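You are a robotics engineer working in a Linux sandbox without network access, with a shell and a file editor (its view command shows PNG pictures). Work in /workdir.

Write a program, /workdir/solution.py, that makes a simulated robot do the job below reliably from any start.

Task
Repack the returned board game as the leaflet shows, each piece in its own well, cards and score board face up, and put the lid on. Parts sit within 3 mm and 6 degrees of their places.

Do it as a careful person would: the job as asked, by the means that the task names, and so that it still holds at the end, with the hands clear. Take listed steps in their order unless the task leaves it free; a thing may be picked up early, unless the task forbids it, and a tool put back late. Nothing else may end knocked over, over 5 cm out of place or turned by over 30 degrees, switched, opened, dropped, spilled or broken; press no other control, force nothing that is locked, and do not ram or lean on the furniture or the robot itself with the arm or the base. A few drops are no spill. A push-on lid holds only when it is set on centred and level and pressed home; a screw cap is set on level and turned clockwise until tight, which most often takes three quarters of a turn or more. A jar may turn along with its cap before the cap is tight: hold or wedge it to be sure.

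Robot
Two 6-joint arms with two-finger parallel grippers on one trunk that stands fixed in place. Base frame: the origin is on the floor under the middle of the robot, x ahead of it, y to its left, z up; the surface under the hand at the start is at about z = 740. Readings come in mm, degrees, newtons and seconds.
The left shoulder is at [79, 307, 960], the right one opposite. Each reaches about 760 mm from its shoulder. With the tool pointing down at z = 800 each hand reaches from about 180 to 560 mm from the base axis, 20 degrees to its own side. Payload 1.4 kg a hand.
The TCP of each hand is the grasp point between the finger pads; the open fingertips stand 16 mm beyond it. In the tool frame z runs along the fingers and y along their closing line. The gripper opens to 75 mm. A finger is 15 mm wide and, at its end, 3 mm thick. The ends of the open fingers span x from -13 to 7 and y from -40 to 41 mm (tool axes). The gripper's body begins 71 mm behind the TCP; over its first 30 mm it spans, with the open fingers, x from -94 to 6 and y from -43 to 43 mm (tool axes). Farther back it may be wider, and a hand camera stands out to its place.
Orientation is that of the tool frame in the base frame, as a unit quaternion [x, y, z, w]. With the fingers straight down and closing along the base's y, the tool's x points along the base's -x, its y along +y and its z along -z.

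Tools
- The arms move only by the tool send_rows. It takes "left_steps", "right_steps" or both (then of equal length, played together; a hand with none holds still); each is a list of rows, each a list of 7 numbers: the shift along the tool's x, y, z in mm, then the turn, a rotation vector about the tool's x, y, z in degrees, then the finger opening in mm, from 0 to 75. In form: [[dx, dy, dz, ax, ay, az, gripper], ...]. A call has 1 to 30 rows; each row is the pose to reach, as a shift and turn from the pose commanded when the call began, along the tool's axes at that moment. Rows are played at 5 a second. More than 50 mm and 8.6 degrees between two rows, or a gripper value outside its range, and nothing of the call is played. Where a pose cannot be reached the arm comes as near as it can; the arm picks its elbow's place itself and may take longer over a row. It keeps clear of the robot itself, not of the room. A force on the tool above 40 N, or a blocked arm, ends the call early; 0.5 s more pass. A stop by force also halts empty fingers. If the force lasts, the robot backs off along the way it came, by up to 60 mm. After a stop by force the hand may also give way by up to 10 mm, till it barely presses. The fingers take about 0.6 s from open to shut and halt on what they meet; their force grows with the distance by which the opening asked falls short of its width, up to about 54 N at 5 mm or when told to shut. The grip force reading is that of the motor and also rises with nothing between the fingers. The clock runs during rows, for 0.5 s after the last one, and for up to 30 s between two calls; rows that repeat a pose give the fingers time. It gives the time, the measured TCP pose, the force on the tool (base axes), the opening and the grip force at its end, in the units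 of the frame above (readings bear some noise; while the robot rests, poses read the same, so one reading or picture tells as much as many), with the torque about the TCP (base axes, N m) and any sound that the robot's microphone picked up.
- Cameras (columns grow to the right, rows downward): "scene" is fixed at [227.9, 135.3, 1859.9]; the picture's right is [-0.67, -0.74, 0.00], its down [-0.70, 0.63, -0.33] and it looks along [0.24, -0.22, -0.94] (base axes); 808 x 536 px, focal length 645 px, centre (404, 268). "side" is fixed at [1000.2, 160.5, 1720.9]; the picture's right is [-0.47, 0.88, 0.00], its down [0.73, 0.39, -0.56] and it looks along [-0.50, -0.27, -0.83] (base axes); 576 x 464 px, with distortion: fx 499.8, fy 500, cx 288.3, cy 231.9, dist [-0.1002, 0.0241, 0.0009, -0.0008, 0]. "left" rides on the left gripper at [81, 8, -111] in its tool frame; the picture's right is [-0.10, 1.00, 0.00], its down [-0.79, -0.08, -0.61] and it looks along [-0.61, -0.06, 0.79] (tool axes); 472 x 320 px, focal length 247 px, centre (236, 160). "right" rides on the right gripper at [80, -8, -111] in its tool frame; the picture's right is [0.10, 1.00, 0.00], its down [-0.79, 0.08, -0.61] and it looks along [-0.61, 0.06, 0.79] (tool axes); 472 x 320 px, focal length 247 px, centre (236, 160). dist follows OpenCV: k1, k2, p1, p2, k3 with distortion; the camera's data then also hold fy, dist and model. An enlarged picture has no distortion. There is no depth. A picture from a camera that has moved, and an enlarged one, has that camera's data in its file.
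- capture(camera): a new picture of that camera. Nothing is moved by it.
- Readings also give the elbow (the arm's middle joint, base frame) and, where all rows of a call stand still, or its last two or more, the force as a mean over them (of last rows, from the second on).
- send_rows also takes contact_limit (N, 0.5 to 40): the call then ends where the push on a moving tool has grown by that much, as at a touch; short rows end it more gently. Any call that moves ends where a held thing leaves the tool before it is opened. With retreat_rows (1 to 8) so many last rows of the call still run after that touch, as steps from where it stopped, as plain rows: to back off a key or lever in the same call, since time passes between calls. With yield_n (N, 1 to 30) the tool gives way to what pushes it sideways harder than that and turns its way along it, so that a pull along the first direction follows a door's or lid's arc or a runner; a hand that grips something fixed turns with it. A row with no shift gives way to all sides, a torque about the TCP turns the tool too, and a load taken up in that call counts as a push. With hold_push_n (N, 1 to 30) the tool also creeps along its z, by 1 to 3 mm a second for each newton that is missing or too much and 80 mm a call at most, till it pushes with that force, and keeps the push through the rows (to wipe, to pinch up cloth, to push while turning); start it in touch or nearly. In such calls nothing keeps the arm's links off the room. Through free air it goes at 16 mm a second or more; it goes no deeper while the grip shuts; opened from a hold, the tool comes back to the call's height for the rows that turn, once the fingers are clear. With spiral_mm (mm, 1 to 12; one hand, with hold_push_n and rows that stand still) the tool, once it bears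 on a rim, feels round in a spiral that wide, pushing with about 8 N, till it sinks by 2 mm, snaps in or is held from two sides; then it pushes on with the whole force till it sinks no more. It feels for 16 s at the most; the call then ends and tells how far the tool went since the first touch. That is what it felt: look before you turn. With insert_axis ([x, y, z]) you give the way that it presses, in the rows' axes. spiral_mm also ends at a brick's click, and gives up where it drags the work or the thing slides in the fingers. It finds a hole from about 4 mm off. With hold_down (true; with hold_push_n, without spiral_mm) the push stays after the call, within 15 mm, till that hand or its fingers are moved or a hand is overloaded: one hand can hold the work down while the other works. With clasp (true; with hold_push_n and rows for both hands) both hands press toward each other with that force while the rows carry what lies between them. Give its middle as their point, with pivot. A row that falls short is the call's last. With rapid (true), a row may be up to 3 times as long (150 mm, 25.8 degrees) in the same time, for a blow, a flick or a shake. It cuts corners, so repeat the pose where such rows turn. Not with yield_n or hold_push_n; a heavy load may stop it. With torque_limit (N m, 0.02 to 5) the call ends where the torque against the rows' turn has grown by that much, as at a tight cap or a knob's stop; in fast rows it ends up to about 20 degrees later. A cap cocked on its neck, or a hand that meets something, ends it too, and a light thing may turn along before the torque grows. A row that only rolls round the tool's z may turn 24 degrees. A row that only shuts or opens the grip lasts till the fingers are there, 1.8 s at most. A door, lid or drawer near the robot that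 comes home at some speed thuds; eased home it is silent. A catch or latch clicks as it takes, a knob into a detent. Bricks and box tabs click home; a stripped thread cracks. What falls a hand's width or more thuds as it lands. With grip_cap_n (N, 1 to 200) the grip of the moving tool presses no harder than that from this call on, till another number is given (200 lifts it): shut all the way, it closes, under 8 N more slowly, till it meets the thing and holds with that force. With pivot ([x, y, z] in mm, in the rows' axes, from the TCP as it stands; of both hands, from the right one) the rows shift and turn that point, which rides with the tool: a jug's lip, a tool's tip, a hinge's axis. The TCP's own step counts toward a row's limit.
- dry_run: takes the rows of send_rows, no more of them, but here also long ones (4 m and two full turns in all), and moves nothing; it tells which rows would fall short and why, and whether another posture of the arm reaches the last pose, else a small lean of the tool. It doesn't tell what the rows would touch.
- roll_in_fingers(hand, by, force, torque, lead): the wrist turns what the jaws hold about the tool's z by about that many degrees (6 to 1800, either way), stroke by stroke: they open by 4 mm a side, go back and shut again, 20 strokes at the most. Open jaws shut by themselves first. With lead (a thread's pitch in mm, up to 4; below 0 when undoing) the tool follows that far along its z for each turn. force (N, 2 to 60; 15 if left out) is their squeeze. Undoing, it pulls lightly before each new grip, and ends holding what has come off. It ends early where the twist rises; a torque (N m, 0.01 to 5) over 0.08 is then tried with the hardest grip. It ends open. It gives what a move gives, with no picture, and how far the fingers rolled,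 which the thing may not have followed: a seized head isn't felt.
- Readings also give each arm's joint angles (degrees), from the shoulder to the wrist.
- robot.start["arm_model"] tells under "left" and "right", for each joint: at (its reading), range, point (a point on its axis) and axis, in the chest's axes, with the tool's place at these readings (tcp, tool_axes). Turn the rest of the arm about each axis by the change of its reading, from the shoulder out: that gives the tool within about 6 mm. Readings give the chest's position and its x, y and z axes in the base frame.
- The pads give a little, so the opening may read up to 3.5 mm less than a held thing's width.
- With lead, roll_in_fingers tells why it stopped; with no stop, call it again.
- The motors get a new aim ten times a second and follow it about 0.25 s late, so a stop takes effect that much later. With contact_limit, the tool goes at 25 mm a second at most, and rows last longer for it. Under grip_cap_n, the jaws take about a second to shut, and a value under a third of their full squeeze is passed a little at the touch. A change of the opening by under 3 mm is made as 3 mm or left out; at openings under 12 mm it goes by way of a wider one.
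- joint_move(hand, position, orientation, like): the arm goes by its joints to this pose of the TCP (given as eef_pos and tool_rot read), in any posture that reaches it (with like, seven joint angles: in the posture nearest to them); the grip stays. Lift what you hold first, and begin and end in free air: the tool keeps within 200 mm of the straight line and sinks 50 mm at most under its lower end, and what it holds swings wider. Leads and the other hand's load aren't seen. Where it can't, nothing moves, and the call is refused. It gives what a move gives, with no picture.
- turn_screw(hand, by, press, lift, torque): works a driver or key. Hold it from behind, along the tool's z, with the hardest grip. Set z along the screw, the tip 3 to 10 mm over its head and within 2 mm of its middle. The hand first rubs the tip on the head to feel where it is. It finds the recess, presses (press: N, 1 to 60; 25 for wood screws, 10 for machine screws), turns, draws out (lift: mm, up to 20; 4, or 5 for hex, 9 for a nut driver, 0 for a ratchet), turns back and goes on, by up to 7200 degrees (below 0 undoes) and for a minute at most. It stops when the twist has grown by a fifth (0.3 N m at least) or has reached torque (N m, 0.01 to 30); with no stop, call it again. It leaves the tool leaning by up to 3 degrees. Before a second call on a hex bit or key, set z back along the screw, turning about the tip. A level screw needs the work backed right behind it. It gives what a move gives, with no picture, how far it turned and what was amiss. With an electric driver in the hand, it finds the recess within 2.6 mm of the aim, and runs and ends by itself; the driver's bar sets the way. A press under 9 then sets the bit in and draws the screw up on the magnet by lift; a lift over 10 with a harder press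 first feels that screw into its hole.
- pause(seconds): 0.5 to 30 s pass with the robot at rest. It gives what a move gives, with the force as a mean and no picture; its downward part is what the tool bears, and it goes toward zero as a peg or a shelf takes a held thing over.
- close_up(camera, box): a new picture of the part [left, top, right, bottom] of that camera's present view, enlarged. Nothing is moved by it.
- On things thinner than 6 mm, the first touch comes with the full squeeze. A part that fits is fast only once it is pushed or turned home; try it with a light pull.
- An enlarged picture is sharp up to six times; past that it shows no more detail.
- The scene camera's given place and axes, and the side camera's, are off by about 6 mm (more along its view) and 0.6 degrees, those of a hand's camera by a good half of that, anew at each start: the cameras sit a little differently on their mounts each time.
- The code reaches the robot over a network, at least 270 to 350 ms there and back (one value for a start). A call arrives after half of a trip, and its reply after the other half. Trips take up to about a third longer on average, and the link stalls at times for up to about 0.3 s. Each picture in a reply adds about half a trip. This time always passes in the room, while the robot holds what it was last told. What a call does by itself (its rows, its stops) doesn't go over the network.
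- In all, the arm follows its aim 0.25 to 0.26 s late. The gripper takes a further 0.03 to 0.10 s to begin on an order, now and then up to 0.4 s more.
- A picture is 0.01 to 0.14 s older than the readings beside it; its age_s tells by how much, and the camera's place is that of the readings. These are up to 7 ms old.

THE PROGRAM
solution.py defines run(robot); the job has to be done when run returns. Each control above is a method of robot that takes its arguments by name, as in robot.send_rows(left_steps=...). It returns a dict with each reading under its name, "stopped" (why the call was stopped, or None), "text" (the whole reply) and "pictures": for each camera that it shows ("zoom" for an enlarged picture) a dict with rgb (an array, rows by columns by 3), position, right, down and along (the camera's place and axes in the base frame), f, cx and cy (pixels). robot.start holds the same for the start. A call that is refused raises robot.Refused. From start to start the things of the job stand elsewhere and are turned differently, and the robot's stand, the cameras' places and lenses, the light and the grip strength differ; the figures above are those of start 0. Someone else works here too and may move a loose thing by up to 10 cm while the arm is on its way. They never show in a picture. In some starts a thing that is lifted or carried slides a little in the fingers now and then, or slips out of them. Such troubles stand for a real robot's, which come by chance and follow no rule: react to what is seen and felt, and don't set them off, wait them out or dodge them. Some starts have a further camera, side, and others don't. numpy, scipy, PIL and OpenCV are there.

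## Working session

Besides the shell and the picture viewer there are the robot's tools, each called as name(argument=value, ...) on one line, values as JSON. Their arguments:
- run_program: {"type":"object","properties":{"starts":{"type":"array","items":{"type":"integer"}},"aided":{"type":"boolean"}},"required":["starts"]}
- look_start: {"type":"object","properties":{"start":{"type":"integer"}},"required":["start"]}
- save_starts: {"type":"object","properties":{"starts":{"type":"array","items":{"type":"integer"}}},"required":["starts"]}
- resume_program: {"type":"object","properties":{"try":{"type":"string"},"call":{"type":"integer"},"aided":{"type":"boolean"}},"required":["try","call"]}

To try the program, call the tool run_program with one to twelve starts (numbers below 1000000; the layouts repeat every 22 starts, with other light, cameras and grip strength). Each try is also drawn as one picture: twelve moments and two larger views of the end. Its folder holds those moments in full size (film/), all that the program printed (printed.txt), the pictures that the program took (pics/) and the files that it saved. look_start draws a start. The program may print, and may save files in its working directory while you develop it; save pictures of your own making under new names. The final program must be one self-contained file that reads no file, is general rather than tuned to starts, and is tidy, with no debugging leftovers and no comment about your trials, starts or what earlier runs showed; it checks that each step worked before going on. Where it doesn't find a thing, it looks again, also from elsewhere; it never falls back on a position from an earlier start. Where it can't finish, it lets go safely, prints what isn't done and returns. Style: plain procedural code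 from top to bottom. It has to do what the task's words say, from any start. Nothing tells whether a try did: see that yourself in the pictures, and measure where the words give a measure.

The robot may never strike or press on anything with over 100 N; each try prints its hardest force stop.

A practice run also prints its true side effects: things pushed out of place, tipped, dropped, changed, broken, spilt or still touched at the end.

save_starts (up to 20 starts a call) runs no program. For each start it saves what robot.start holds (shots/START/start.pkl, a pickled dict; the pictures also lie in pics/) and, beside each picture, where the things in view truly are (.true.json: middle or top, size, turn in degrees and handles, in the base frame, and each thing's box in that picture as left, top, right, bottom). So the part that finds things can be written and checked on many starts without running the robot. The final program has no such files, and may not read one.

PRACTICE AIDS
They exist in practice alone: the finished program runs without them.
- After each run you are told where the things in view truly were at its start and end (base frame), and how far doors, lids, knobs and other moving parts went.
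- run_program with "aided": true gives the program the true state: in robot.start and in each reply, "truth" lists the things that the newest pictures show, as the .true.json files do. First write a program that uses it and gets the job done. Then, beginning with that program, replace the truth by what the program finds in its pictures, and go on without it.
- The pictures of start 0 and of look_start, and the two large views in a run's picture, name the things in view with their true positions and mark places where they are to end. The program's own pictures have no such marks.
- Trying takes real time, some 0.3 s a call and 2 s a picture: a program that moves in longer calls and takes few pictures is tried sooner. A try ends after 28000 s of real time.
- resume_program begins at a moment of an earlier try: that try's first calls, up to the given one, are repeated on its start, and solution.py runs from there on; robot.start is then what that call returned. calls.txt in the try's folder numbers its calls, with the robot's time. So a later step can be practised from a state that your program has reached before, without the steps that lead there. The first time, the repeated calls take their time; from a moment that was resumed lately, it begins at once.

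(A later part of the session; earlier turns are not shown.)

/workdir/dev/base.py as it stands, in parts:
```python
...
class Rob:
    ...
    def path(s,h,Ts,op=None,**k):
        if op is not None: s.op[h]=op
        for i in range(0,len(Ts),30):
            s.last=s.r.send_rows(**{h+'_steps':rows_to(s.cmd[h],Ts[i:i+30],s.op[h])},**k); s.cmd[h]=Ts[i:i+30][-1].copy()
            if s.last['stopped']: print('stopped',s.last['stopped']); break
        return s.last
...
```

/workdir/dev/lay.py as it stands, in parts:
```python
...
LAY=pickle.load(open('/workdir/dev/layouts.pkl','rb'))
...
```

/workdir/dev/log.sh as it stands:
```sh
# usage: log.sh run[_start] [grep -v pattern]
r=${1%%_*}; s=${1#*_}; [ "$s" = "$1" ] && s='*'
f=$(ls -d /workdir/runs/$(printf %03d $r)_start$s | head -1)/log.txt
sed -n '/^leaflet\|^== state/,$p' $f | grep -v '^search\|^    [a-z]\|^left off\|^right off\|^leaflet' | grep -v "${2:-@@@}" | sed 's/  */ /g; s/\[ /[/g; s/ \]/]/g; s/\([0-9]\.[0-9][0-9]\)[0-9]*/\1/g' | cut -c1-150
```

View /workdir/runs/031_start1/film.png

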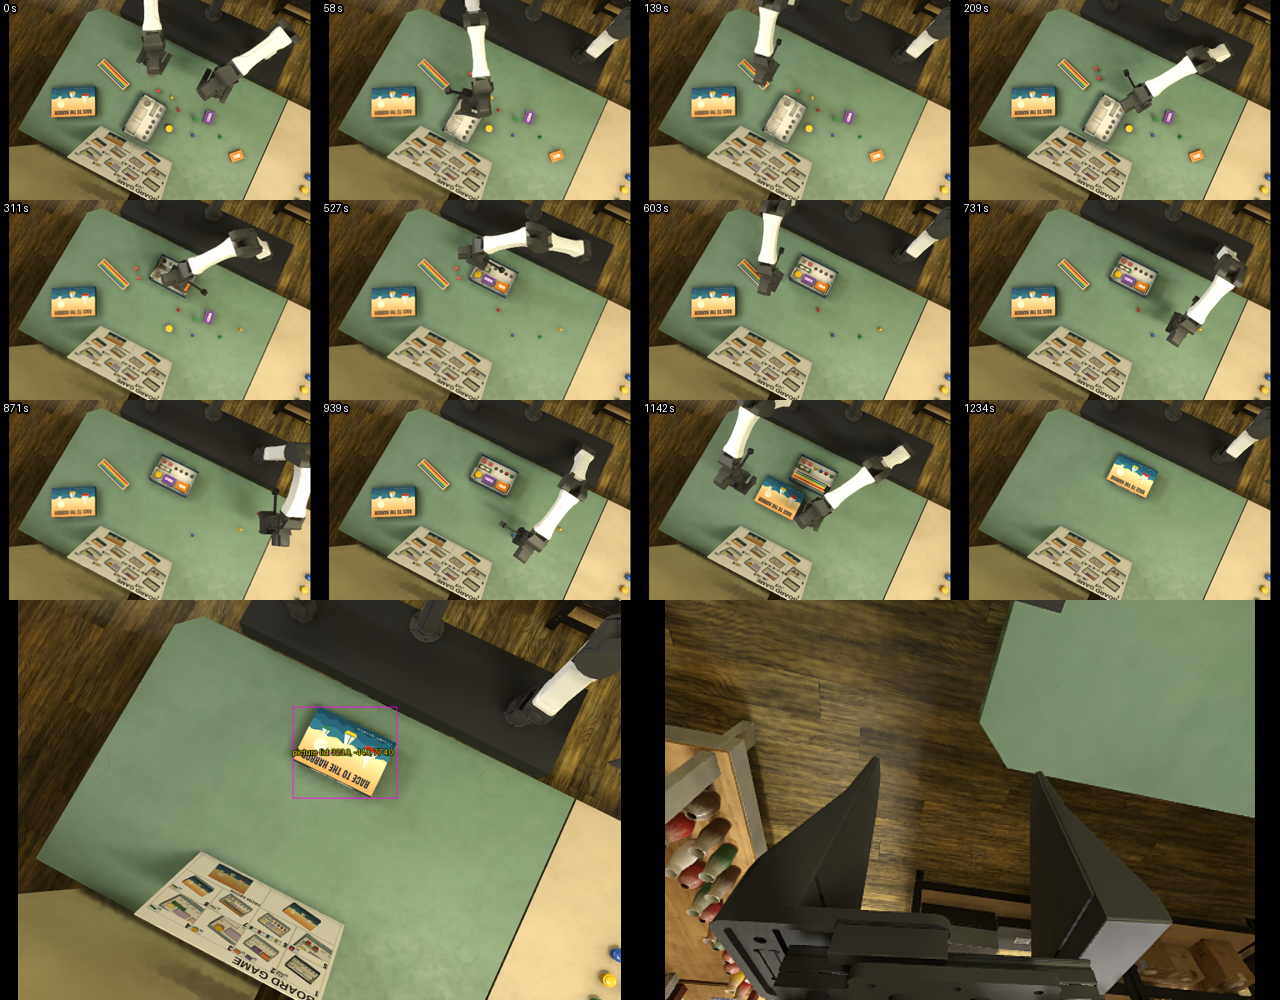

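```bash
cd /workdir; sh dev/log.sh 31_1 ' fit \| again\| width\|== state\| look\| touch\| grip err' | head -150
```

```text
BOX 10.4 [310. -40.] ['first die', 'second die', 'yellow pawn'] t=113/59
STAGE first die 0.9 right [370. -240. 749.] t=113/60
 slide? 1.0 1.0 [0.89 0.02 -1.49 -0.23 -0.06 0.25] 1.2
 slide? 1.0 1.0 [0.55 -0.03 -0.73 -0.11 0.43 -0.02] 0.7
BOX 7.4 [310. -40.] ['second die', 'yellow pawn'] t=149/77
STAGE second die 1.4 right [410. -200. 749.] t=149/77
 slide? 1.0 1.0 [0.55 0.03 -1.32 -0.09 0.22 0.3] 1.0
 slide? 0.81 0.8 [0.46 -0.04 -0.59 0.13 0.51 -0.07] 0.6
BOX 4.4 [310. -40.] ['yellow pawn'] t=190/96
STAGE yellow pawn 0.7 left [410. 400. 756.] t=190/96
 slide? 0.97 0.95 [0.04 -0.14 -1.24 -0.13 1. 0.] 1.0
 slide? 0.99 0.99 [0.77 0.06 -0.6 0.11 -1.22 -0.] 1.1
 play left t=232 err [-0.37 -0.98 6.55] F [1.9, 2.0, 14.4] 
BOX 1.4 [310. -40.] [] t=237/116
DRAG right 50 [-52.93 74. 45.07] 45.0 t=237/116
PACK orange cards 1.0 left 10.0 t=279/133
 slide? 0.96 0.96 [0.13 -0.06 -0.19 -0.37 -0.02 0.26] 0.5
 slide? 0.82 0.82 [-0.07 -0.02 0.05 0.08 -0.13 0.06] 0.4
 slide? 0.71 0.72 [-0.49 0.01 -0.44 -0.2 -1.88 -0.02] 3.0
 slide? 0.72 0.73 [-0.31 0.02 0.39 -0.19 -0.09 -0.06] 0.9
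 slide? 0.74 0.73 [-0.13 0. 0.14 -0.08 -0.02 -0.] 0.4
 slide? 0.74 0.73 [-0.07 0. 0.12 -0.06 -0.03 0.] 0.2
 slide? 0.68 0.73 [-0.21 -0.02 0.33 -0.1 0.16 0.06] 0.6
 slide? 0.73 0.74 [0.1 -0.01 0.18 0.06 -0.51 -0.05] 0.6
 slide? 0.74 0.74 [0.05 0. -0.05 0.11 -0.05 0.] 0.3
 slide? 0.74 0.74 [-0. 0. 0.04 0.05 0.02 -0.] 0.1
 slide? 0.66 0.68 [-0.47 -0.04 0.46 -0.28 0.38 -0.04] 1.2
SEAT orange cards True 0.8 [-0.29 -0.61 0.23] t=347/170
PACK purple cards 0.1 left 0.0 t=347/170
 slide? 0.99 0.98 [0.27 -0.05 -0.93 0.5 0.24 -0.59] 1.3
 slide? 0.94 0.95 [-0.02 -0.01 0.02 -0.04 -0.03 0.02] 0.2
 slide? 0.95 0.94 [-0.11 0.06 0.05 0.11 -0.7 0.05] 0.9
 slide? 0.9 0.89 [0.07 0.02 0.17 -0.42 0.89 -0.09] 1.5
 slide? 0.93 0.96 [-0.36 0.09 0.29 0.34 -0.67 0.2] 1.6
SEAT purple cards True 0.93 [-0.07 0.18 -0.43] t=390/192
PACK tub 1.1 left 20.0 t=390/192
 play left t=402 err [2.54 -1.64 2.65] F [-12.7, 6.6, 0.9] 
 play left t=403 err [-3. 0.48 -3.85] F [13.5, -5.9, -2.8] 
 play left t=406 err [2.58 -1.25 2.94] F [-12.9, 5.3, 1.4] 
 play left t=408 err [-3.13 0.14 -3.13] F [13.9, -6.9, -2.2] 
 slide? 0.76 0.76 [-0.24 -0.13 -0.06 -0.57 1.31 0.21] 0.9
 slide? 0.8 0.8 [0.69 0.07 -1.16 0.05 -0.04 -0.02] 1.4
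 slide? 0.85 0.86 [0.54 0.03 -0.91 0.09 -0.03 -0.03] 1.2
 slide? 0.7 0.73 [0.37 0.02 -0.57 -0.02 0.11 -0.11] 10.0
 slide? 0.7 0.72 [-0.41 0.02 0.62 -0.31 -0.14 0.12] 1.2
 slide? 0.92 0.92 [-0.72 -0.03 1.05 -0.01 -0.09 0.01] 1.2
SEAT tub True 0.93 [0.27 -1.98 0.52] t=441/218
PACK timer inf None None t=441/218
STAGE timer 1.4 left [410. 200. 751.] t=441/231
 slide? 1.0 1.0 [0.24 0.03 -0.31 0.1 -0.14 0.07] 0.3
 slide? 1.0 1.0 [0.27 -0. -0.06 -0.06 0.42 -0.04] 0.3
PACK timer 0.0 left 0.0 t=494/250
 slide? 0.83 0.85 [0.42 0.04 -2.05 0. 1.17 0.18] 1.7
 slide? 0.87 0.86 [0.22 0.06 -0.37 0. 0.24 0.08] 0.6
 slide? 0.88 0.88 [0.22 0.05 -0.61 0. -0.22 0.12] 0.9
 slide? 0.83 0.82 [0.27 0.08 -0.38 0. 0.3 0.06] 0.7
 slide? 0.76 0.74 [1.27 0.01 -1.7 -0.01 1.03 -0.06] 2.5
 slide? 0.77 0.77 [1.03 0.01 -1.48 -0.01 0.93 -0.12] 2.1
 slide? 0.84 0.84 [-0.36 -0.01 0.41 0.01 -0.38 0.2] 1.0
SEAT timer True 0.97 [0.71 0.95 -0.6] t=545/277
PACK first die 0.2 right 0.0 t=545/277
 slide? 0.87 0.86 [-0.49 0.01 -0.28 -0.34 0.15 0.64] 1.0
 slide? 0.81 0.8 [0.13 0. -0.14 0.07 0.29 -0.07] 0.3
 slide? 0.83 0.83 [0.07 -0.01 -0.09 0.09 0.21 -0.07] 0.3
 slide? 0.83 0.83 [0.13 -0.02 -0.18 0.1 0.13 -0.13] 0.4
 slide? 0.83 0.82 [0.07 -0.02 -0.08 0.03 0.1 -0.08] 0.2
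SEAT first die True 0.79 [-0.92 0.73 0.4] t=596/301
PACK second die 0.2 right 0.0 t=596/301
 slide? 1.0 1.0 [0.18 -0.03 -0.2 -0.09 -0.37 -0.29] 0.4
 slide? 0.9 0.89 [0.23 -0.01 -0.3 0.02 0.43 -0.18] 0.5
 slide? 0.88 0.86 [0.17 -0. -0.22 -0.13 0.25 -0.02] 0.3
 slide? 0.87 0.86 [0.12 0.02 -0.14 -0.27 0.1 0.06] 0.5
 slide? 0.94 0.94 [0.04 0. -0.06 -0.07 -0.02 -0.03] 0.1
 slide? 0.88 0.83 [0.05 -0.01 -0.04 0.04 0.23 -0.06] 0.2
SEAT second die True 0.86 [-0.73 0.44 0.27] t=642/323
PACK green pawn 0.2 left 0.0 t=642/323
 slide? 0.99 0.99 [0.42 -0.03 -0.94 -0.94 -0.24 0.01] 1.1
 slide? 0.9 0.9 [0.4 0.01 -0.56 -0.03 -0.11 0.] 0.4
 slide? 0.6 0.65 [1.19 0.06 -1.61 0.26 -0.79 -0.18] 18.7
 slide? 0.63 0.66 [1.38 0.15 -2.01 0.19 -0.86 0.2] 17.1
 slide? 0.61 0.65 [-0.46 -0.02 0.71 0.11 0.6 -0.01] 0.6
 slide? 0.69 0.88 [6.85 -0.3 8.72 -0.41 -40.82 -0.17] 70.0
SLID [6.85 -0.3 8.72 -0.41 -40.82 -0.17] t=688/347
 slide? 0.0 0.8 [10.92 1.69 -15.6 2.4 -17.62 2.67] 15.4
SLID [10.92 1.69 -15.6 2.4 -17.62 2.67] t=691/350
 slide? 0.95 0.97 [2.43 -0.15 -3.39 0.69 1.88 1.23] 3.0
TROUBLE the green pawn is not held so that it can go into its well t=691/351
 play left t=707 err [-1.07 0.68 5.19] F [-5.3, 7.8, 18.7] 
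 play left t=709 err [-1.49 -0.86 3.82] F [-6.0, 6.4, 16.7] 
 play left t=712 err [2.5 -4.84 10.14] F [-7.2, 7.4, 25.7] 
TROUBLE the green pawn is not where it was t=716/363
PACK green pawn 0.2 left 0.0 t=724/367
 slide? 0.99 0.99 [0.19 -0.06 -1.29 -1.69 -0.25 0.] 1.9
 slide? 0.92 0.94 [0.44 0.03 -0.55 -0.01 -0.14 0.] 0.4
 slide? 0.69 0.71 [0.37 -0.01 -0.51 0.2 0.04 -0.] 0.8
 slide? 0.67 0.68 [0.91 0.05 -1.31 0.16 -0.52 0.01] 0.9
 slide? 0.62 0.63 [0.71 0.01 -1.07 -0.04 -0.46 -0.33] 31.8
 slide? 0.65 0.67 [0.91 0.05 -1.36 -0.09 -0.64 0.02] 0.9
 slide? 0.71 0.78 [0.65 0.05 -0.81 0.03 1.05 0.31] 29.8
 play left t=772 err [-2.36 -0.02 8.39] F [1.0, 1.4, 26.3] 
 play left t=773 err [-2.94 -1.24 7.43] F [1.1, 2.0, 25.1] 
SEAT green pawn True 0.86 [-0.16 0.42 -0.03] t=779/401
PACK red pawn 0.0 left 0.0 t=779/401
 slide? 0.98 1.0 [0.16 -0.09 -1.6 -0.22 0.03 0.] 1.1
 slide? 0.99 1.0 [0.5 0.04 -0.65 0.06 -0.37 0.] 0.5
 slide? 0.88 0.88 [0.08 0.06 0.22 -0.35 -0.18 0.] 1.4
 slide? 0.81 0.8 [-0.23 0.01 0.21 -0.68 0.06 0.] 2.1
 slide? 0.73 0.73 [0.13 -0.12 -0.37 -0.29 1.05 -0.01] 1.2
 slide? 0.76 0.77 [-0.04 0.03 0.25 -0.24 0.42 -0.01] 0.9
 slide? 0.78 0.79 [-0.29 -0.08 0.29 -0.22 0.53 -0.01] 0.7
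 slide? 0.83 0.83 [0.16 0.03 -0.18 -0.12 -0.5 0.01] 0.6
 slide? 0.71 0.96 [-2.93 -0.82 4.11 0.08 -31.65 0.4] 38.8
SLID [-2.93 -0.82 4.11 0.08 -31.65 0.4] t=824/427
 slide? 0.0 0.97 [-0.17 0.75 -4.58 0.69 32.47 -0.05] 32.4
SLID [-0.17 0.75 -4.58 0.69 32.47 -0.05] t=827/431
 slide? 0.98 0.99 [0.78 0.1 -1.1 0.1 -0.52 0.] 0.7
 slide? 0.95 0.95 [0.21 0.04 -0.34 -0.02 0.07 -0.] 0.3
 slide? 0.84 0.85 [-0.02 0.04 0.26 -0.51 -0.01 0.01] 1.7
 slide? 0.79 0.8 [-0.42 -0.04 0.51 -0.59 0.46 0.] 1.7
 slide? 0.83 1.0 [0.08 -0.04 -0.29 -0.13 12.2 -0.16] 2.7
SLID [0.08 -0.04 -0.29 -0.13 12.2 -0.16] t=841/439
 slide? 0.96 0.98 [0.01 -0.02 -0.19 0.63 -12.21 0.05] 3.1
 slide? 0.91 0.9 [0.91 -0.05 -1.3 -0.16 -0.54 0.01] 1.0
 slide? 0.94 0.95 [0.55 0.05 -0.86 0.17 0.58 -0.01] 1.2
 slide? 0.84 0.85 [-0.63 -0.04 0.85 0.26 1.02 -0.01] 1.2
 slide? 0.67 0.78 [0.01 -0.45 0.69 0.99 -34.33 0.32] 41.7
SLID [0.01 -0.45 0.69 0.99 -34.33 0.32] t=860/451
 slide? 0.57 0.93 [-0.67 0.36 -0.35 -1.16 32.38 -0.21] 29.2
SLID [-0.67 0.36 -0.35 -1.16 32.38 -0.21] t=863/454
TROUBLE the red pawn keeps sliding in the fingers t=863/454
PACK red pawn 0.0 left 0.0 t=886/467
 slide? 1.0 1.0 [1.18 -0.04 -0.45 -1.43 -0.05 0.01] 1.7
 slide? 0.98 0.98 [0.28 0.02 -0.31 -0.03 -0.29 0.01] 0.3
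 slide? 0.89 0.88 [0.74 0.11 -0.88 -0.3 -0.81 0.02] 1.5
 slide? 0.78 0.77 [-0.35 -0.03 0.39 -0.46 0.89 -0.03] 1.4
 slide? 1.0 0.71 [-1.97 -0.04 2.73 -0.5 10.3 -0.35] 2.8
SEAT red pawn True 0.87 [0.15 -0.81 0.01] t=928/491
PACK blue pawn 0.0 left 0.0 t=928/491
 slide? 0.99 0.99 [1.3 -0.07 -1.98 0.15 0.45 0.] 1.4
 slide? 0.98 1.0 [1.23 0.08 -1.78 0.02 -0.93 -0.] 1.2
 slide? 0.76 0.74 [0.03 0. 0.04 0.29 0.99 -0.] 1.3
 slide? 0.75 0.75 [0.07 0.01 -0.1 0.17 0.18 -0.] 0.5
 slide? 0.76 0.76 [0.51 0.05 -0.69 0.26 -0.57 -0.01] 0.9
 slide? 0.78 0.79 [-0.45 0. 0.43 -0.26 -1.16 -0.] 0.8
SEAT blue pawn True 0.87 [-0.32 0.83 0.06] t=977/515
PACK yellow pawn 0.0 left 0.0 t=977/515
 slide? 1.0 1.0 [0.57 -0.02 -1.45 0.72 -0.54 -0.] 1.2
 slide? 0.99 0.99 [0.46 0.03 -0.71 -0.02 -0.21 -0.] 0.5
 slide? 0.99 0.99 [0.27 0.01 -0.33 0.41 0.47 0.01] 1.5
 slide? 0.88 0.88 [-0.24 0.01 0.38 0.44 0.4 0.] 1.4
```

```bash
cd /workdir && sh dev/log.sh 31_1 ' again\| width\| touch' | sed -n '/^PACK green/,/^TROUBLE/p' | head -48; echo; sh dev/log.sh 31_4 ' again\| width\| touch' | sed -n '/^PACK timer/,$p' | grep -v ' fit .* box ' | head -70
```

```text
PACK green pawn 0.2 left 0.0 t=642/323
 fit 227 left green pawn f950 n133 share 0.97 step [-0.66 2.44 0.01] [0.21 0.29 -0.] chi 1.6 
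 fit 228 left green pawn f1267 n140 share 0.99 step [-0.83 -1.39 0.5] [0.11 0.2 -0.07] chi 2.2 
 fit 229 left green pawn f1135 n143 share 0.92 step [-0.69 -0.85 0.3] [-0.03 0.15 -0.04] chi 1.7 
 grip error [-0.3 -0.55 -0.72 -0.47 0.38 0.69]
 fit 230 left green pawn f953 n79 share 0.99 step [-0.39 0.12 0.95] [0.96 -0.23 -0.] chi 1.4 
 slide? 0.99 0.99 [0.42 -0.03 -0.94 -0.94 -0.24 0.01] 1.1
 fit 231 left green pawn f953 n81 share 0.99 step [-0.03 0.07 0.4] [1.07 -0.01 -0.01] chi 1.1 
 fit 232 left green pawn f950 n81 share 0.90 step [-0.29 -0.25 0.56] [0.1 -0.06 -0.] chi 0.2 
 slide? 0.9 0.9 [0.4 0.01 -0.56 -0.03 -0.11 0.] 0.4
 fit 233 left green pawn f950 n81 share 0.90 step [-0.09 -0.08 0.15] [-0.01 0.05 0.] chi 0.3 
 fit 234 left box f338 n242 share 0.97 step [2.7 -1.78 1.39] [-0.21 -0.29 -0.04] chi 3.3 
 fit 235 left green pawn f949 n79 share 0.65 step [-1.92 -1.88 -2.59] [-8.06 7.79 0.07] chi 1.7 
 slide? 0.6 0.65 [1.19 0.06 -1.61 0.26 -0.79 -0.18] 18.7
 fit 236 left green pawn f949 n82 share 0.60 step [-0.04 -0.11 0.1] [-0.12 -0.01 0.] chi 0.6 
 fit 237 left box f298 n231 share 0.98 step [1.57 -2.07 1.1] [-0.24 -0.21 -0.05] chi 2.8 
 fit 238 left green pawn f683 n77 share 0.66 step [0.15 0.33 -2.16] [8.87 -9.31 -0.16] chi 1.6 
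 slide? 0.63 0.66 [1.38 0.15 -2.01 0.19 -0.86 0.2] 17.1
 fit 239 left green pawn f683 n79 share 0.63 step [-0.08 -0.05 0.22] [-0.1 -0.05 0.] chi 0.5 
 fit 240 left box f683 n79 share 0.94 step [0.26 -1.41 0.45] [-0.16 -0.02 -0.05] chi 2.2 
 look [1.14 0.43 -0.38] [-1.68 -0.26 2.28] [-1. 0.9 2.6]
 fit 241 left green pawn f681 n85 share 0.65 step [0.29 0.24 3.31] [-0.5 0.35 0.01] chi 1.1 
 slide? 0.61 0.65 [-0.46 -0.02 0.71 0.11 0.6 -0.01] 0.6
 fit 242 left green pawn f681 n80 share 0.61 step [-0.06 -0.06 0.08] [-0.15 0.1 0.] chi 0.3 
 fit 243 left box f681 n83 share 0.88 step [0.2 -0.5 0.53] [-0.04 0.03 0.02] chi 1.3 
 look [1.01 0.56 -0.39] [0.23 0.75 2.94] [-4.2 4. 0.9]
 fit 244 left green pawn f680 n34 share 0.88 step [-4.78 -5.1 3.19] [-0.6 1.06 0.31] chi 2.8 
 slide? 0.69 0.88 [6.85 -0.3 8.72 -0.41 -40.82 -0.17] 70.0
SLID [6.85 -0.3 8.72 -0.41 -40.82 -0.17] t=688/347
 fit 245 left green pawn f1168 n66 share 0.80 step [-7.62 -5.87 11.85] [2.45 -5.49 -3.01] chi 8.2 
 slide? 0.0 0.8 [10.92 1.69 -15.6 2.4 -17.62 2.67] 15.4
SLID [10.92 1.69 -15.6 2.4 -17.62 2.67] t=691/350
 fit 246 left green pawn f915 n65 share 0.97 step [-1.73 -1.62 3.68] [-1.82 0.85 -1.28] chi 2.5 
 slide? 0.95 0.97 [2.43 -0.15 -3.39 0.69 1.88 1.23] 3.0
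 fit 247 left green pawn f915 n65 share 0.95 step [-0.97 -0.88 2.07] [-1.01 0.35 -0.83] chi 2.5 
TROUBLE the green pawn is not held so that it can go into its well t=691/351
PACK green pawn 0.2 left 0.0 t=724/367
 fit 252 left green pawn f948 n134 share 0.96 step [1.66 1.2 0.11] [0.26 0.18 0.02] chi 1.8 
 fit 253 left green pawn f1275 n139 share 0.99 step [-0.51 -1.21 0.35] [0.01 0.15 -0.06] chi 2.3 
 fit 254 left green pawn f1134 n143 share 0.93 step [-0.52 -0.08 0.2] [-0.02 0.12 -0.] chi 0.8 
 grip error [-0.79 -0.55 -0.62 -0.61 0.01 -0.41]
 fit 255 left green pawn f955 n75 share 0.99 step [-0.15 0.22 1.31] [1.71 -0.26 -0.01] chi 2.6 
 slide? 0.99 0.99 [0.19 -0.06 -1.29 -1.69 -0.25 0.] 1.9
 fit 256 left green pawn f955 n77 share 0.99 step [0.25 0.17 0.67] [1.82 0.01 -0.02] chi 1.9 
 fit 257 left green pawn f951 n78 share 0.94 step [-0.33 -0.26 0.56] [0.11 -0.09 -0.] chi 0.3 
 slide? 0.92 0.94 [0.44 0.03 -0.55 -0.01 -0.14 0.] 0.4
 fit 258 left green pawn f951 n79 share 0.92 step [-0.1 -0.08 0.11] [-0.03 0.06 0.] chi 0.3 
 fit 259 left box f336 n271 share 0.97 step [3.33 -0.26 0.75] [-0.08 -0.34 0.26] chi 3.0 

PACK timer inf None None t=333/160
STAGE timer 1.8 left [370. 120. 751.] t=333/176
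 fit 115 left timer f852 n147 share 0.92 step [-0.2 -1.67 0.23] [-0.02 -0.15 -0.01] chi 0.6 
 fit 116 left timer f1284 n138 share 0.99 step [-0.24 -0.86 0.29] [0.07 -0.11 -0.07] chi 1.2 
 fit 117 left timer f1038 n116 share 1.00 step [0.28 -0.04 0.47] [-0.05 -0.05 0.] chi 0.6 
 grip error [0.2 -0.21 -0.79 0.18 0.68 -0.18]
 fit 118 left timer f877 n91 share 1.00 step [-0.03 -0.15 0.26] [-0.28 0.14 0.] chi 0.1 
 slide? 1.0 1.0 [0.27 -0.01 -0.11 -0.05 0.3 -0.04] 0.2
 fit 119 left timer f877 n91 share 1.00 step [0. -0.03 0.17] [-0.06 0.1 -0.] chi 0.2 
 fit 120 left timer f876 n91 share 0.99 step [-0.18 0.12 -0.27] [0.43 0.26 -0.2] chi 0.2 
 slide? 0.99 0.99 [0.34 -0.01 0.03 0.04 0.53 0.03] 0.3
 fit 121 left timer f876 n91 share 0.99 step [-0.08 0.07 -0.03] [0.07 0.04 -0.09] chi 0.2 
 fit 122 left timer f580 n164 share 0.87 step [2.53 -1. -0.54] [0.3 0.28 0.03] chi 2.4 
== state 212
PACK timer 0.1 right 0.0 t=391/196
 fit 123 right timer f564 n138 share 0.98 step [-1.74 2.59 -0.91] [-0.46 -0.2 -0.74] chi 2.7 
 fit 124 right timer f623 n169 share 0.92 step [-0.53 -0.52 -0.43] [-0.43 -0.22 0.] chi 2.2 
 fit 125 right timer f578 n172 share 0.92 step [-0.32 -0.45 0.23] [-0.25 -0.15 0.04] chi 1.5 
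 grip error [-0.57 -0.84 -0.15 1.02 1.03 -0.09]
 fit 126 right timer f527 n153 share 0.95 step [-0.68 -1.01 4.81] [-0.79 -0.44 -0.24] chi 1.7 
 slide? 0.92 0.95 [0.46 -0.06 -4.92 0. 0.94 0.02] 3.9
SLID [0.46 -0.06 -4.92 0. 0.94 0.02] t=421/207
 fit 127 right timer f517 n152 share 0.94 step [0.04 -0.09 0.09] [-0.09 -0.05 -0.03] chi 0.1 
 slide? 0.94 0.94 [0.1 -0.01 -0.09 0. 0.1 0.01] 0.2
 fit 128 right timer f517 n152 share 0.94 step [0.03 -0.06 0.05] [-0.06 -0.04 -0.02] chi 0.2 
TROUBLE the timer is not held so that it can go into its well t=423/208
== state 234
 fit 129 right timer f472 n147 share 0.84 step [1.27 2.2 -0.21] [0.04 0.31 0.47] chi 1.9 
== state 240
PACK timer 0.0 right 0.0 t=444/217
 fit 130 right timer f550 n138 share 0.74 step [-0.03 -0.41 -0.48] [-0.01 0.37 -0.02] chi 1.4 
 fit 131 right timer f626 n168 share 0.74 step [-1.19 0.18 0.34] [-0.02 0.27 0.02] chi 1.6 
 fit 132 right timer f577 n171 share 0.67 step [-1.13 0.17 0.4] [-0.02 0.25 -0.02] chi 1.8 
 grip error [0.13 0.49 -0.78 -0.73 1.01 -0.3]
 fit 133 right timer f524 n153 share 0.71 step [-0.39 0.08 1.1] [-0. 0.52 -0.21] chi 0.5 
 slide? 0.71 0.71 [0.36 0.06 -1.09 0. 0.52 0.19] 0.9
 fit 134 right timer f524 n155 share 0.71 step [0.1 0.12 0.46] [-0. 0.1 -0.21] chi 0.6 
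 fit 135 right timer f524 n153 share 0.97 step [0.07 -1.22 1.47] [-0.9 0.02 0.13] chi 0.7 
 slide? 0.97 0.97 [1.18 -0.08 -1.47 -0.01 0.9 -0.12] 2.1
 fit 136 right timer f524 n153 share 0.97 step [0.06 -0.81 0.84] [-0.47 0.01 0.07] chi 1.8 
 fit 138 right timer f520 n154 share 0.84 step [0.09 -0.46 0.68] [-0.51 0.01 0.09] chi 0.4 
 slide? 0.84 0.84 [0.44 -0.09 -0.67 -0. 0.51 -0.08] 1.0
 fit 139 right timer f520 n153 share 0.84 step [0.08 -0.17 0.27] [-0.25 0.01 0.07] chi 0.8 
 fit 141 right timer f428 n132 share 0.70 step [0.02 1.15 -5.26] [0.8 -0. 0.14] chi 1.8 
 slide? 0.67 0.7 [-1.09 -0.03 1.22 -0. -0.79 -0.14] 1.8
 fit 142 right timer f428 n143 share 0.67 step [0.08 -0.01 0.09] [0.03 0. 0.07] chi 0.6 
 look [1.22 -0.92 0.62] [0.16 -1.35 0.74] [-2.8 -1.2 2.]
 fit 144 right timer f428 n142 share 0.75 step [0.04 -0.18 0.24] [-0.2 0. 0.03] chi 0.2 
 slide? 0.75 0.75 [0.18 -0.04 -0.24 -0. 0.2 -0.03] 0.4
 fit 145 right timer f428 n143 share 0.75 step [0.03 -0.05 0.05] [-0.08 0. 0.03] chi 0.3 
 look [1.34 -0.89 0.58] [0.47 -1.74 2.49] [3.2 3.7 -2.7]
 fit 147 right timer f427 n142 share 0.75 step [0.04 -0.12 0.12] [-0.14 0. 0.03] chi 0.1 
 slide? 0.76 0.75 [0.12 -0.03 -0.12 -0. 0.14 -0.03] 0.3
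 fit 148 right timer f427 n143 share 0.76 step [0.03 -0.04 0.01] [-0.06 0. 0.02] chi 0.2 
 look [1.46 -0.76 0.52] [0.09 -1.08 2.72] [-1.8 -1.7 0.2]
 fit 150 right timer f428 n98 share 0.94 step [-0.47 4.71 -5.7] [3.51 -0.02 -0.33] chi 2.9 
 slide? 0.73 0.94 [-4.61 0.41 5.64 0.01 -3.51 0.29] 6.7
SLID [-4.61 0.41 5.64 0.01 -3.51 0.29] t=481/240
 fit 151 right timer f538 n155 share 0.96 step [0.38 -5.94 12.72] [-15.39 0.07 0.31] chi 5.1 
 slide? 0.0 0.96 [4.24 -0.35 -5.78 -0.03 3.39 -0.25] 6.2
SLID [4.24 -0.35 -5.78 -0.03 3.39 -0.25] t=483/242
 fit 152 right timer f520 n152 share 0.97 step [0.02 -0.28 0.43] [-0.27 0. 0.03] chi 0.2 
 slide? 0.97 0.97 [0.28 -0.02 -0.42 -0. 0.27 -0.03] 0.6
 fit 153 right timer f520 n153 share 0.97 step [0.02 -0.16 0.23] [-0.14 0. 0.02] chi 0.4 
 fit 154 right timer f519 n153 share 0.99 step [0.03 -0.22 0.28] [-0.22 0. 0.02] chi 0.2 
 slide? 0.99 0.99 [0.21 -0.03 -0.28 -0. 0.22 -0.02] 0.5
 fit 155 right timer f519 n153 share 0.99 step [0.02 -0.11 0.12] [-0.12 0. 0.01] chi 0.4 
 fit 157 right timer f519 n153 share 0.79 step [0. 0.08 -0.05] [-0.01 0. 0.03] chi 0.1 
 slide? 0.79 0.79 [-0.08 0. 0.05 -0. 0.01 -0.03] 0.2
 fit 158 right timer f519 n153 share 0.79 step [0. 0.04 0.02] [-0.05 0. 0.03] chi 0.2 
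```

```bash
cd /workdir && cat dev/mont.py; r=runs/031_start1/dbg; s=runs/031_start4/dbg; python dev/mont.py v/a.png 4 420 $r/0236.jpg $r/0242.jpg $r/0244.jpg $r/0245.jpg $s/0126.jpg $s/0132.jpg $s/0145.jpg $s/0150.jpg $s/0134.jpg $s/0136.jpg $s/0151.jpg $s/0158.jpg
```

```text
import sys, cv2, numpy as np
def mont(ims, cols, w=None):
    ims=[cv2.imread(i) if isinstance(i,str) else i for i in ims]
    if w: ims=[cv2.resize(i,(w,int(i.shape[0]*w/i.shape[1])),interpolation=cv2.INTER_AREA if w<i.shape[1] else cv2.INTER_CUBIC) for i in ims]
    H=max(i.shape[0] for i in ims); W=max(i.shape[1] for i in ims)
    rows=(len(ims)+cols-1)//cols
    o=np.zeros((rows*H,cols*W,3),np.uint8)
    for k,i in enumerate(ims):
        o[k//cols*H:k//cols*H+i.shape[0],k%cols*W:k%cols*W+i.shape[1]]=i
    return o
if __name__=='__main__':
    cv2.imwrite(sys.argv[1],mont(sys.argv[4:],int(sys.argv[2]),int(sys.argv[3]) or None))
```

View /workdir/v/a.png

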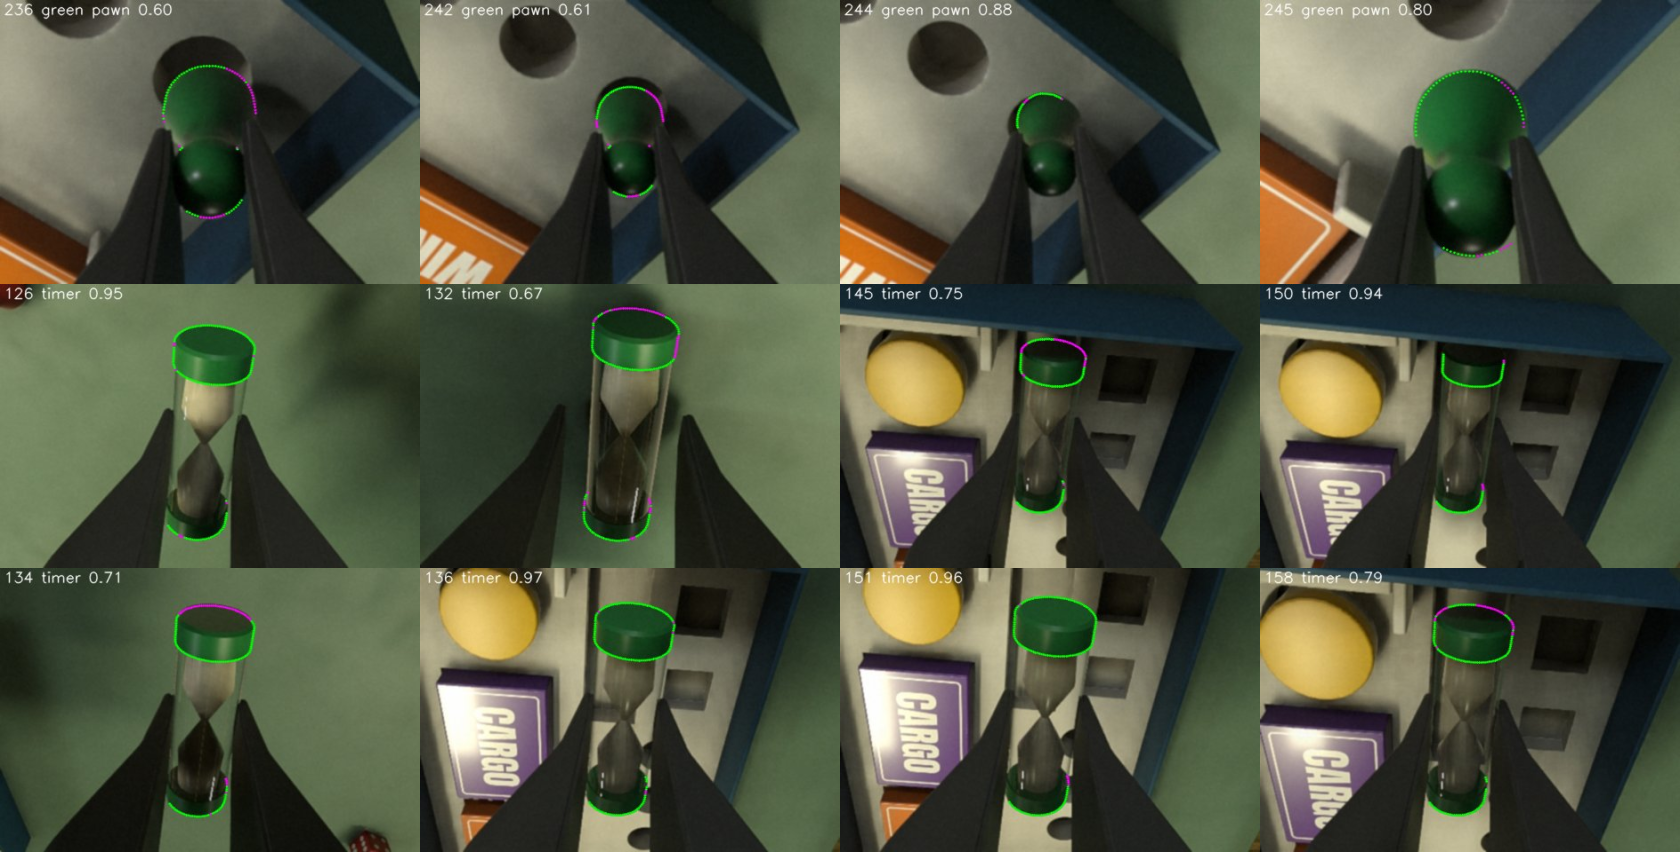

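```bash
cd /workdir && sh dev/log.sh 31_2 ' width\| touch\|slide?' | grep -B7 -A2 '^TROUBLE' | head -120; grep -c SLID runs/031_start*/log.txt; grep SLID runs/031_start[23]/log.txt
```

```text
BOX 7.1 [310. 0.] ['green pawn', 'red pawn'] t=117/61
STAGE green pawn 0.7 left [410. 240. 756.] t=117/61
 again green pawn 0.93 [-1.5 -1.5 0.01 -0.04 0.01 -0.]
 fit 38 left green pawn f950 n132 share 0.99 step [-1.51 -1.45 1.22] [-0.25 0.47 -0.03] chi 1.8 
 fit 39 left green pawn f1286 n137 share 0.00 step [0. -0. -0.] [-0. 0. 0.] chi 0.0 REJECT
 fit 40 left green pawn f1286 n137 share 0.00 step [0. -0. -0.] [-0. 0. 0.] chi 0.0 REJECT
 again green pawn 0.1 [15.75 21. -0.02 -0. -0.08 -0.]
TROUBLE the green pawn is not where it was t=132/66
 fit 41 scene green pawn f4111 n119 share 0.99 step [-0.31 0.3 0.04] [0.05 0.03 0.] chi 0.3 
== state 69
--
 fit 75 left orange cards f481 n85 share 0.60 step [-0.01 0.06 0.48] [0.81 0.01 0.09] chi 1.4 
 fit 76 left box f481 n217 share 0.91 step [0.51 0.63 -0.62] [0.04 0.01 0.08] chi 1.7 
 look [-0.06 1.46 0.52] [-0.75 -0.55 -5.01] [-0.7 -1. 2.8]
 fit 77 left box f357 n431 share 0.95 step [0.56 0.27 0.17] [-0.03 -0.02 0.1] chi 0.7 
 fit 78 left box f619 n141 share 0.99 step [0.28 0.37 0.11] [0.03 -0.08 -0.01] chi 1.6 
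 fit 79 left orange cards f619 n152 share 0.59 step [-0.44 -1.73 0.2] [-0.74 0.45 0.54] chi 1.4 REJECT
SEAT orange cards False 0.59 [0. 0. -0.] t=304/149
TROUBLE the orange cards has not settled in its well t=304/149
 fit 80 right box f247 n483 share 0.78 step [-3.15 -0.29 0.79] [-0.09 0.39 0.42] chi 2.0 
 fit 81 right box f594 n133 share 0.71 step [0.13 0.09 0.61] [0.16 0.04 0.05] chi 1.9 
--
SEAT first die True 0.98 [0.17 0.14 0.01] t=558/271
== state 311
PACK second die 1.5 left 20.0 t=558/271
 again second die 0.82 [-3.5 -4.93 -0. 0.01 -0.04 -5.08]
 fit 172 left second die f884 n161 share 1.00 step [3.33 -5.47 -0.29] [-0.01 0.03 -0.7] chi 0.7 
 fit 173 left second die f1255 n154 share 0.14 step [-0.5 0.37 -0.63] [0.02 0.11 0.06] chi 0.7 REJECT
 fit 174 left second die f1255 n153 share 1.00 step [3.09 1.82 0.83] [0.02 -0.16 0.53] chi 1.2 
TROUBLE a way leads out of reach t=572/276
== state 323
PACK second die inf None None t=579/279
STAGE second die 1.5 left [490. 280. 749.] t=579/279
 again second die 0.77 [-0.15 7.39 -0.04 0.03 -0.01 -4.91]
 fit 175 left second die f857 n168 share 1.00 step [-5.14 2.49 -1.7] [0.01 0.32 1.09] chi 2.5 
TROUBLE a way leads out of reach t=587/281
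== state 330
PACK second die 1.7 left 20.0 t=594/284
 again second die 0.79 [2.14 -4.79 0.07 0.01 -0.05 -5.95]
 fit 176 left second die f878 n163 share 1.00 step [4.93 0.21 0.52] [0.01 -0.17 0.27] chi 2.0 
TROUBLE the second die cannot be gripped as planned t=601/287
== state 337
PACK second die inf None None t=609/289
STAGE second die 1.5 left [490. 280. 749.] t=609/290
 again second die 0.8 [-2.04 6.48 0.07 0.03 -0.03 -6.19]
 fit 177 left second die f854 n167 share 1.00 step [-5.15 -0.05 -1.28] [-0.03 0.24 -0.27] chi 2.2 
TROUBLE a way leads out of reach t=616/292
== state 344
PACK second die 1.7 left 20.0 t=624/295
 again second die 0.78 [2.45 -5.48 0.16 0.04 -0.07 -5.94]
 fit 178 left second die f873 n162 share 1.00 step [5.62 0.03 0.8] [0.04 -0.23 0.22] chi 2.3 
TROUBLE the second die cannot be gripped as planned t=631/298
runs/031_start1/log.txt:7
runs/031_start2/log.txt:0
runs/031_start3/log.txt:1
runs/031_start4/log.txt:24
runs/031_start3/log.txt:SLID [-0.05 -0.01  2.45  0.03 -2.6   0.24] t=307/144
```

```bash
cd /workdir && r=runs/031_start2/dbg; python dev/mont.py v/a.png 4 420 $r/0038.jpg $r/0039.jpg $r/0075.jpg $r/0079.jpg $r/0172.jpg $r/0173.jpg $r/0175.jpg $r/0176.jpg; sh dev/log.sh 31_2 | grep -A3 'fit 41 '; tail -22 runs/031_start2/joints.txt | cut -c1-130; grep -m2 ' off ' runs/031_start2/log.txt
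```

```text
 fit 41 scene green pawn f4111 n119 share 0.99 step [-0.31 0.3 0.04] [0.05 0.03 0.] chi 0.3 
== state 69
BOX 7.1 [310. 0.] ['green pawn', 'red pawn'] t=140/73
STAGE green pawn 0.9 left [410. 240. 756.] t=140/73
306 left 5 60.733 50.826 78.381 54.572 92.569 -21.787 60.909 50.784 77.979 55.253 92.704 -21.444 -4.9 7.1 1.3 270.35 -48.75 779.06
308 left 3 60.733 50.826 78.381 54.572 92.569 -21.787 60.891 50.914 77.736 55.435 92.558 -21.465 -3.7 7.4 1.8 270.21 -48.98 778.82
309 left 8 60.723 47.109 74.493 62.265 92.564 -21.97 60.887 47.298 74.822 61.957 92.566 -21.718 0.2 -1.7 -4.1 269.58 -48.92 817.01
312 left 2 60.759 45.145 70.847 68.149 92.655 -21.846 60.93 45.525 70.676 67.369 92.502 -21.688 1.1 -1.9 -2.8 270.99 -52.06 847.66
313 left 14 10.952 66.811 34.64 62.886 88.232 -5.323 10.902 65.794 35.902 62.608 88.84 -5.886 0.0 0.5 2.4 590.87 195.91 841.07
316 left 10 11.965 76.546 29.119 58.39 89.632 -4.524 11.965 75.194 31.131 57.849 89.198 -5.231 -6.7 1.3 1.7 604.5 186.67 779.86
317 left 2 12.251 76.285 29.571 58.802 89.715 -4.586 12.299 75.611 30.429 58.137 89.403 -4.925 3.1 0.2 1.4 604.77 183.57 779.28
319 left 5 11.928 81.81 21.669 61.32 88.85 -5.745 12.014 81.109 23.635 60.829 89.234 -5.276 -4.2 0.0 0.6 604.66 184.3 759.2
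320 left 5 12.582 62.441 39.492 63.475 89.331 -4.762 12.61 61.461 40.949 61.062 89.258 -4.95 -11.5 2.8 0.0 583.29 183.7 855.21
321 left 22 -80.0 -5.0 100.0 85.0 90.0 0.0 -79.872 -5.234 100.497 84.372 90.441 0.633 2.5 3.5 3.0 90.62 516.58 1020.85
324 left 24 9.98 49.904 70.458 32.16 85.044 -4.933 10.054 49.561 70.447 33.026 85.665 -4.516 -7.7 0.3 1.3 587.27 197.37 836.99
327 left 1 9.9 48.61 68.62 35.543 85.573 -4.592 9.871 48.613 68.991 34.482 85.669 -4.46 0.4 -1.0 -2.8 591.09 196.81 850.84
328 left 22 -80.0 -5.0 100.0 85.0 90.0 0.0 -79.789 -4.954 100.087 84.645 89.37 0.557 1.8 4.0 2.2 93.85 516.65 1021.84
331 left 25 11.13 68.47 31.381 64.404 88.567 -4.328 11.225 68.416 29.947 65.504 88.133 -3.952 -0.3 0.5 2.8 595.06 191.28 844.92
334 left 1 11.134 67.241 30.311 66.799 88.009 -3.918 11.287 68.428 28.429 67.113 88.029 -3.877 9.3 -1.8 0.2 593.64 190.29 849.74
335 left 23 -80.0 -5.0 100.0 85.0 90.0 0.0 -79.646 -4.424 99.528 84.791 89.766 0.538 1.2 4.1 1.9 93.54 518.63 1022.22
338 left 24 9.928 49.785 70.733 31.881 85.673 -3.842 9.825 49.823 70.455 32.744 86.162 -3.68 -9.8 0.8 0.8 588.41 200.35 835.04
341 left 1 9.623 48.708 68.426 35.655 86.094 -3.774 9.453 49.414 68.153 34.768 86.215 -3.703 1.6 -0.1 -3.6 593.16 200.67 847.8
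342 left 22 -80.0 -5.0 100.0 85.0 90.0 0.0 -79.51 -4.638 100.497 83.843 89.46 0.924 1.7 3.3 1.4 95.2 518.62 1018.93
345 left 25 11.107 68.554 31.235 64.445 88.535 -4.34 10.954 69.747 28.108 66.255 88.078 -3.975 -0.4 -0.6 2.4 596.49 193.7 841.32
348 left 1 10.879 67.712 29.351 67.457 88.042 -4.01 10.737 68.22 29.229 66.769 87.914 -4.057 3.1 -1.4 -3.6 593.28 194.2 848.06
349 left 23 -80.0 -5.0 100.0 85.0 90.0 0.0 -79.875 -4.71 99.722 84.885 89.765 0.47 1.7 4.3 2.1 92.15 517.44 1022.63
left off [ 0.12 -0.28 -0.25 -3.67 -3.79 -7.77] base [-8.83  4.06  1.65  0.4  -0.93 -0.03] mount [  84.95    6.74 -114.17] given [  79.61    7.32 -110.87]
right off [ 0.33 -0.11  0.29  0.21  2.49 -0.53] base [ 3.71  2.58  3.58  0.23 -0.61  0.08] mount [  79.03   -6.17 -102.96] given [  80.21   -8.26 -109.98]
```

View /workdir/v/a.png

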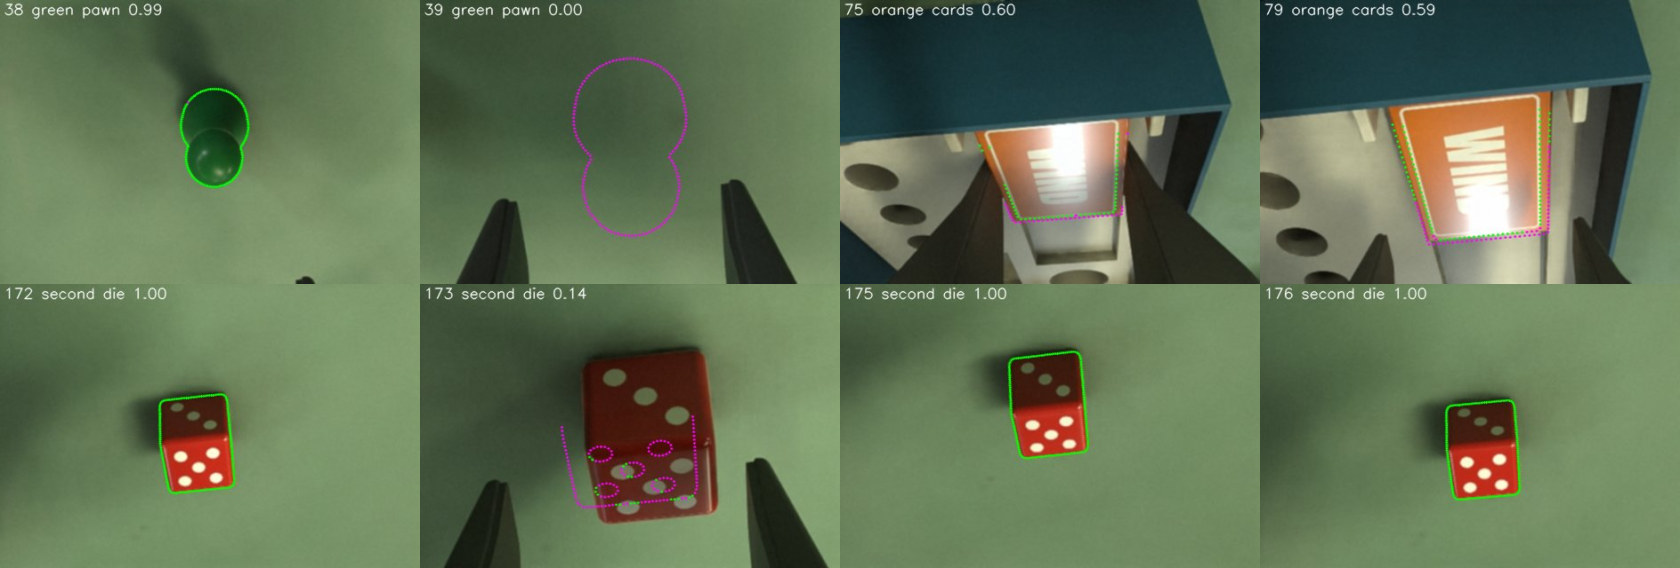

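```bash
cd /workdir && cat > dev/far.py <<'E'
import sys; sys.path[:0]=['/workdir','/workdir/dev']
import lay, numpy as np
out=[]
for s in range(22):
    for x in lay.LAY[s]:
        c=np.array(x['centre'][:2]); d=min(np.linalg.norm(c-(60,y)) for y in (300,-300)); y=300*np.sign(c[1])
        out.append((d,s,x['name'],c.round(),round(x['yaw']-np.degrees(np.arctan2(c[1]-y,c[0]-60)))))
for o in sorted(out,key=lambda o:-o[0])[:32]: print('%.0f'%o[0],*o[1:])
E
python dev/far.py; python dev/mont.py v/a.png 3 620 shots/10/pics/*scene.png shots/13/pics/*scene.png shots/16/pics/*scene.png
```

```text
714 13 token tub [773. 262.] -36
705 16 game die [753. 172.] 58
692 15 game pawn [688.   9.] 57
686 6 picture lid [ 716. -501.] 78
680 8 game pawn [692. -50.] 56
668 13 game die [682. -56.] 153
668 13 game die [682. -57.] 153
662 9 game pawn [677. -60.] 54
662 9 game pawn [677. -61.] 54
660 10 picture lid [ 704. -444.] 28
659 10 card pack [664. -36.] -199
655 3 card pack [656.  28.] 56
653 21 card pack [713. 303.] 139
651 20 token tub [672. -77.] 44
650 12 game die [643. -12.] 135
644 0 card pack [653. -49.] 118
642 16 game pawn [664.  83.] 90
640 4 game die [ 679. -136.] -99
640 7 card pack [662.  82.] -110
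637 1 picture lid [ 681. -441.] -47
635 12 game pawn [682. 173.] 2
634 18 game pawn [640.  43.] -146
631 6 game pawn [691. 314.] 7
631 6 token tub [653. -84.] 146
631 11 card pack [691. 298.] 170
628 17 game pawn [688. 314.] 106
628 4 game die [629. -34.] 134
627 20 game pawn [ 664. -131.] -102
627 17 game pawn [687. 315.] 106
627 16 game die [641. -65.] 60
619 19 card pack [607.  10.] 199
618 14 game pawn [673. 381.] -70
```

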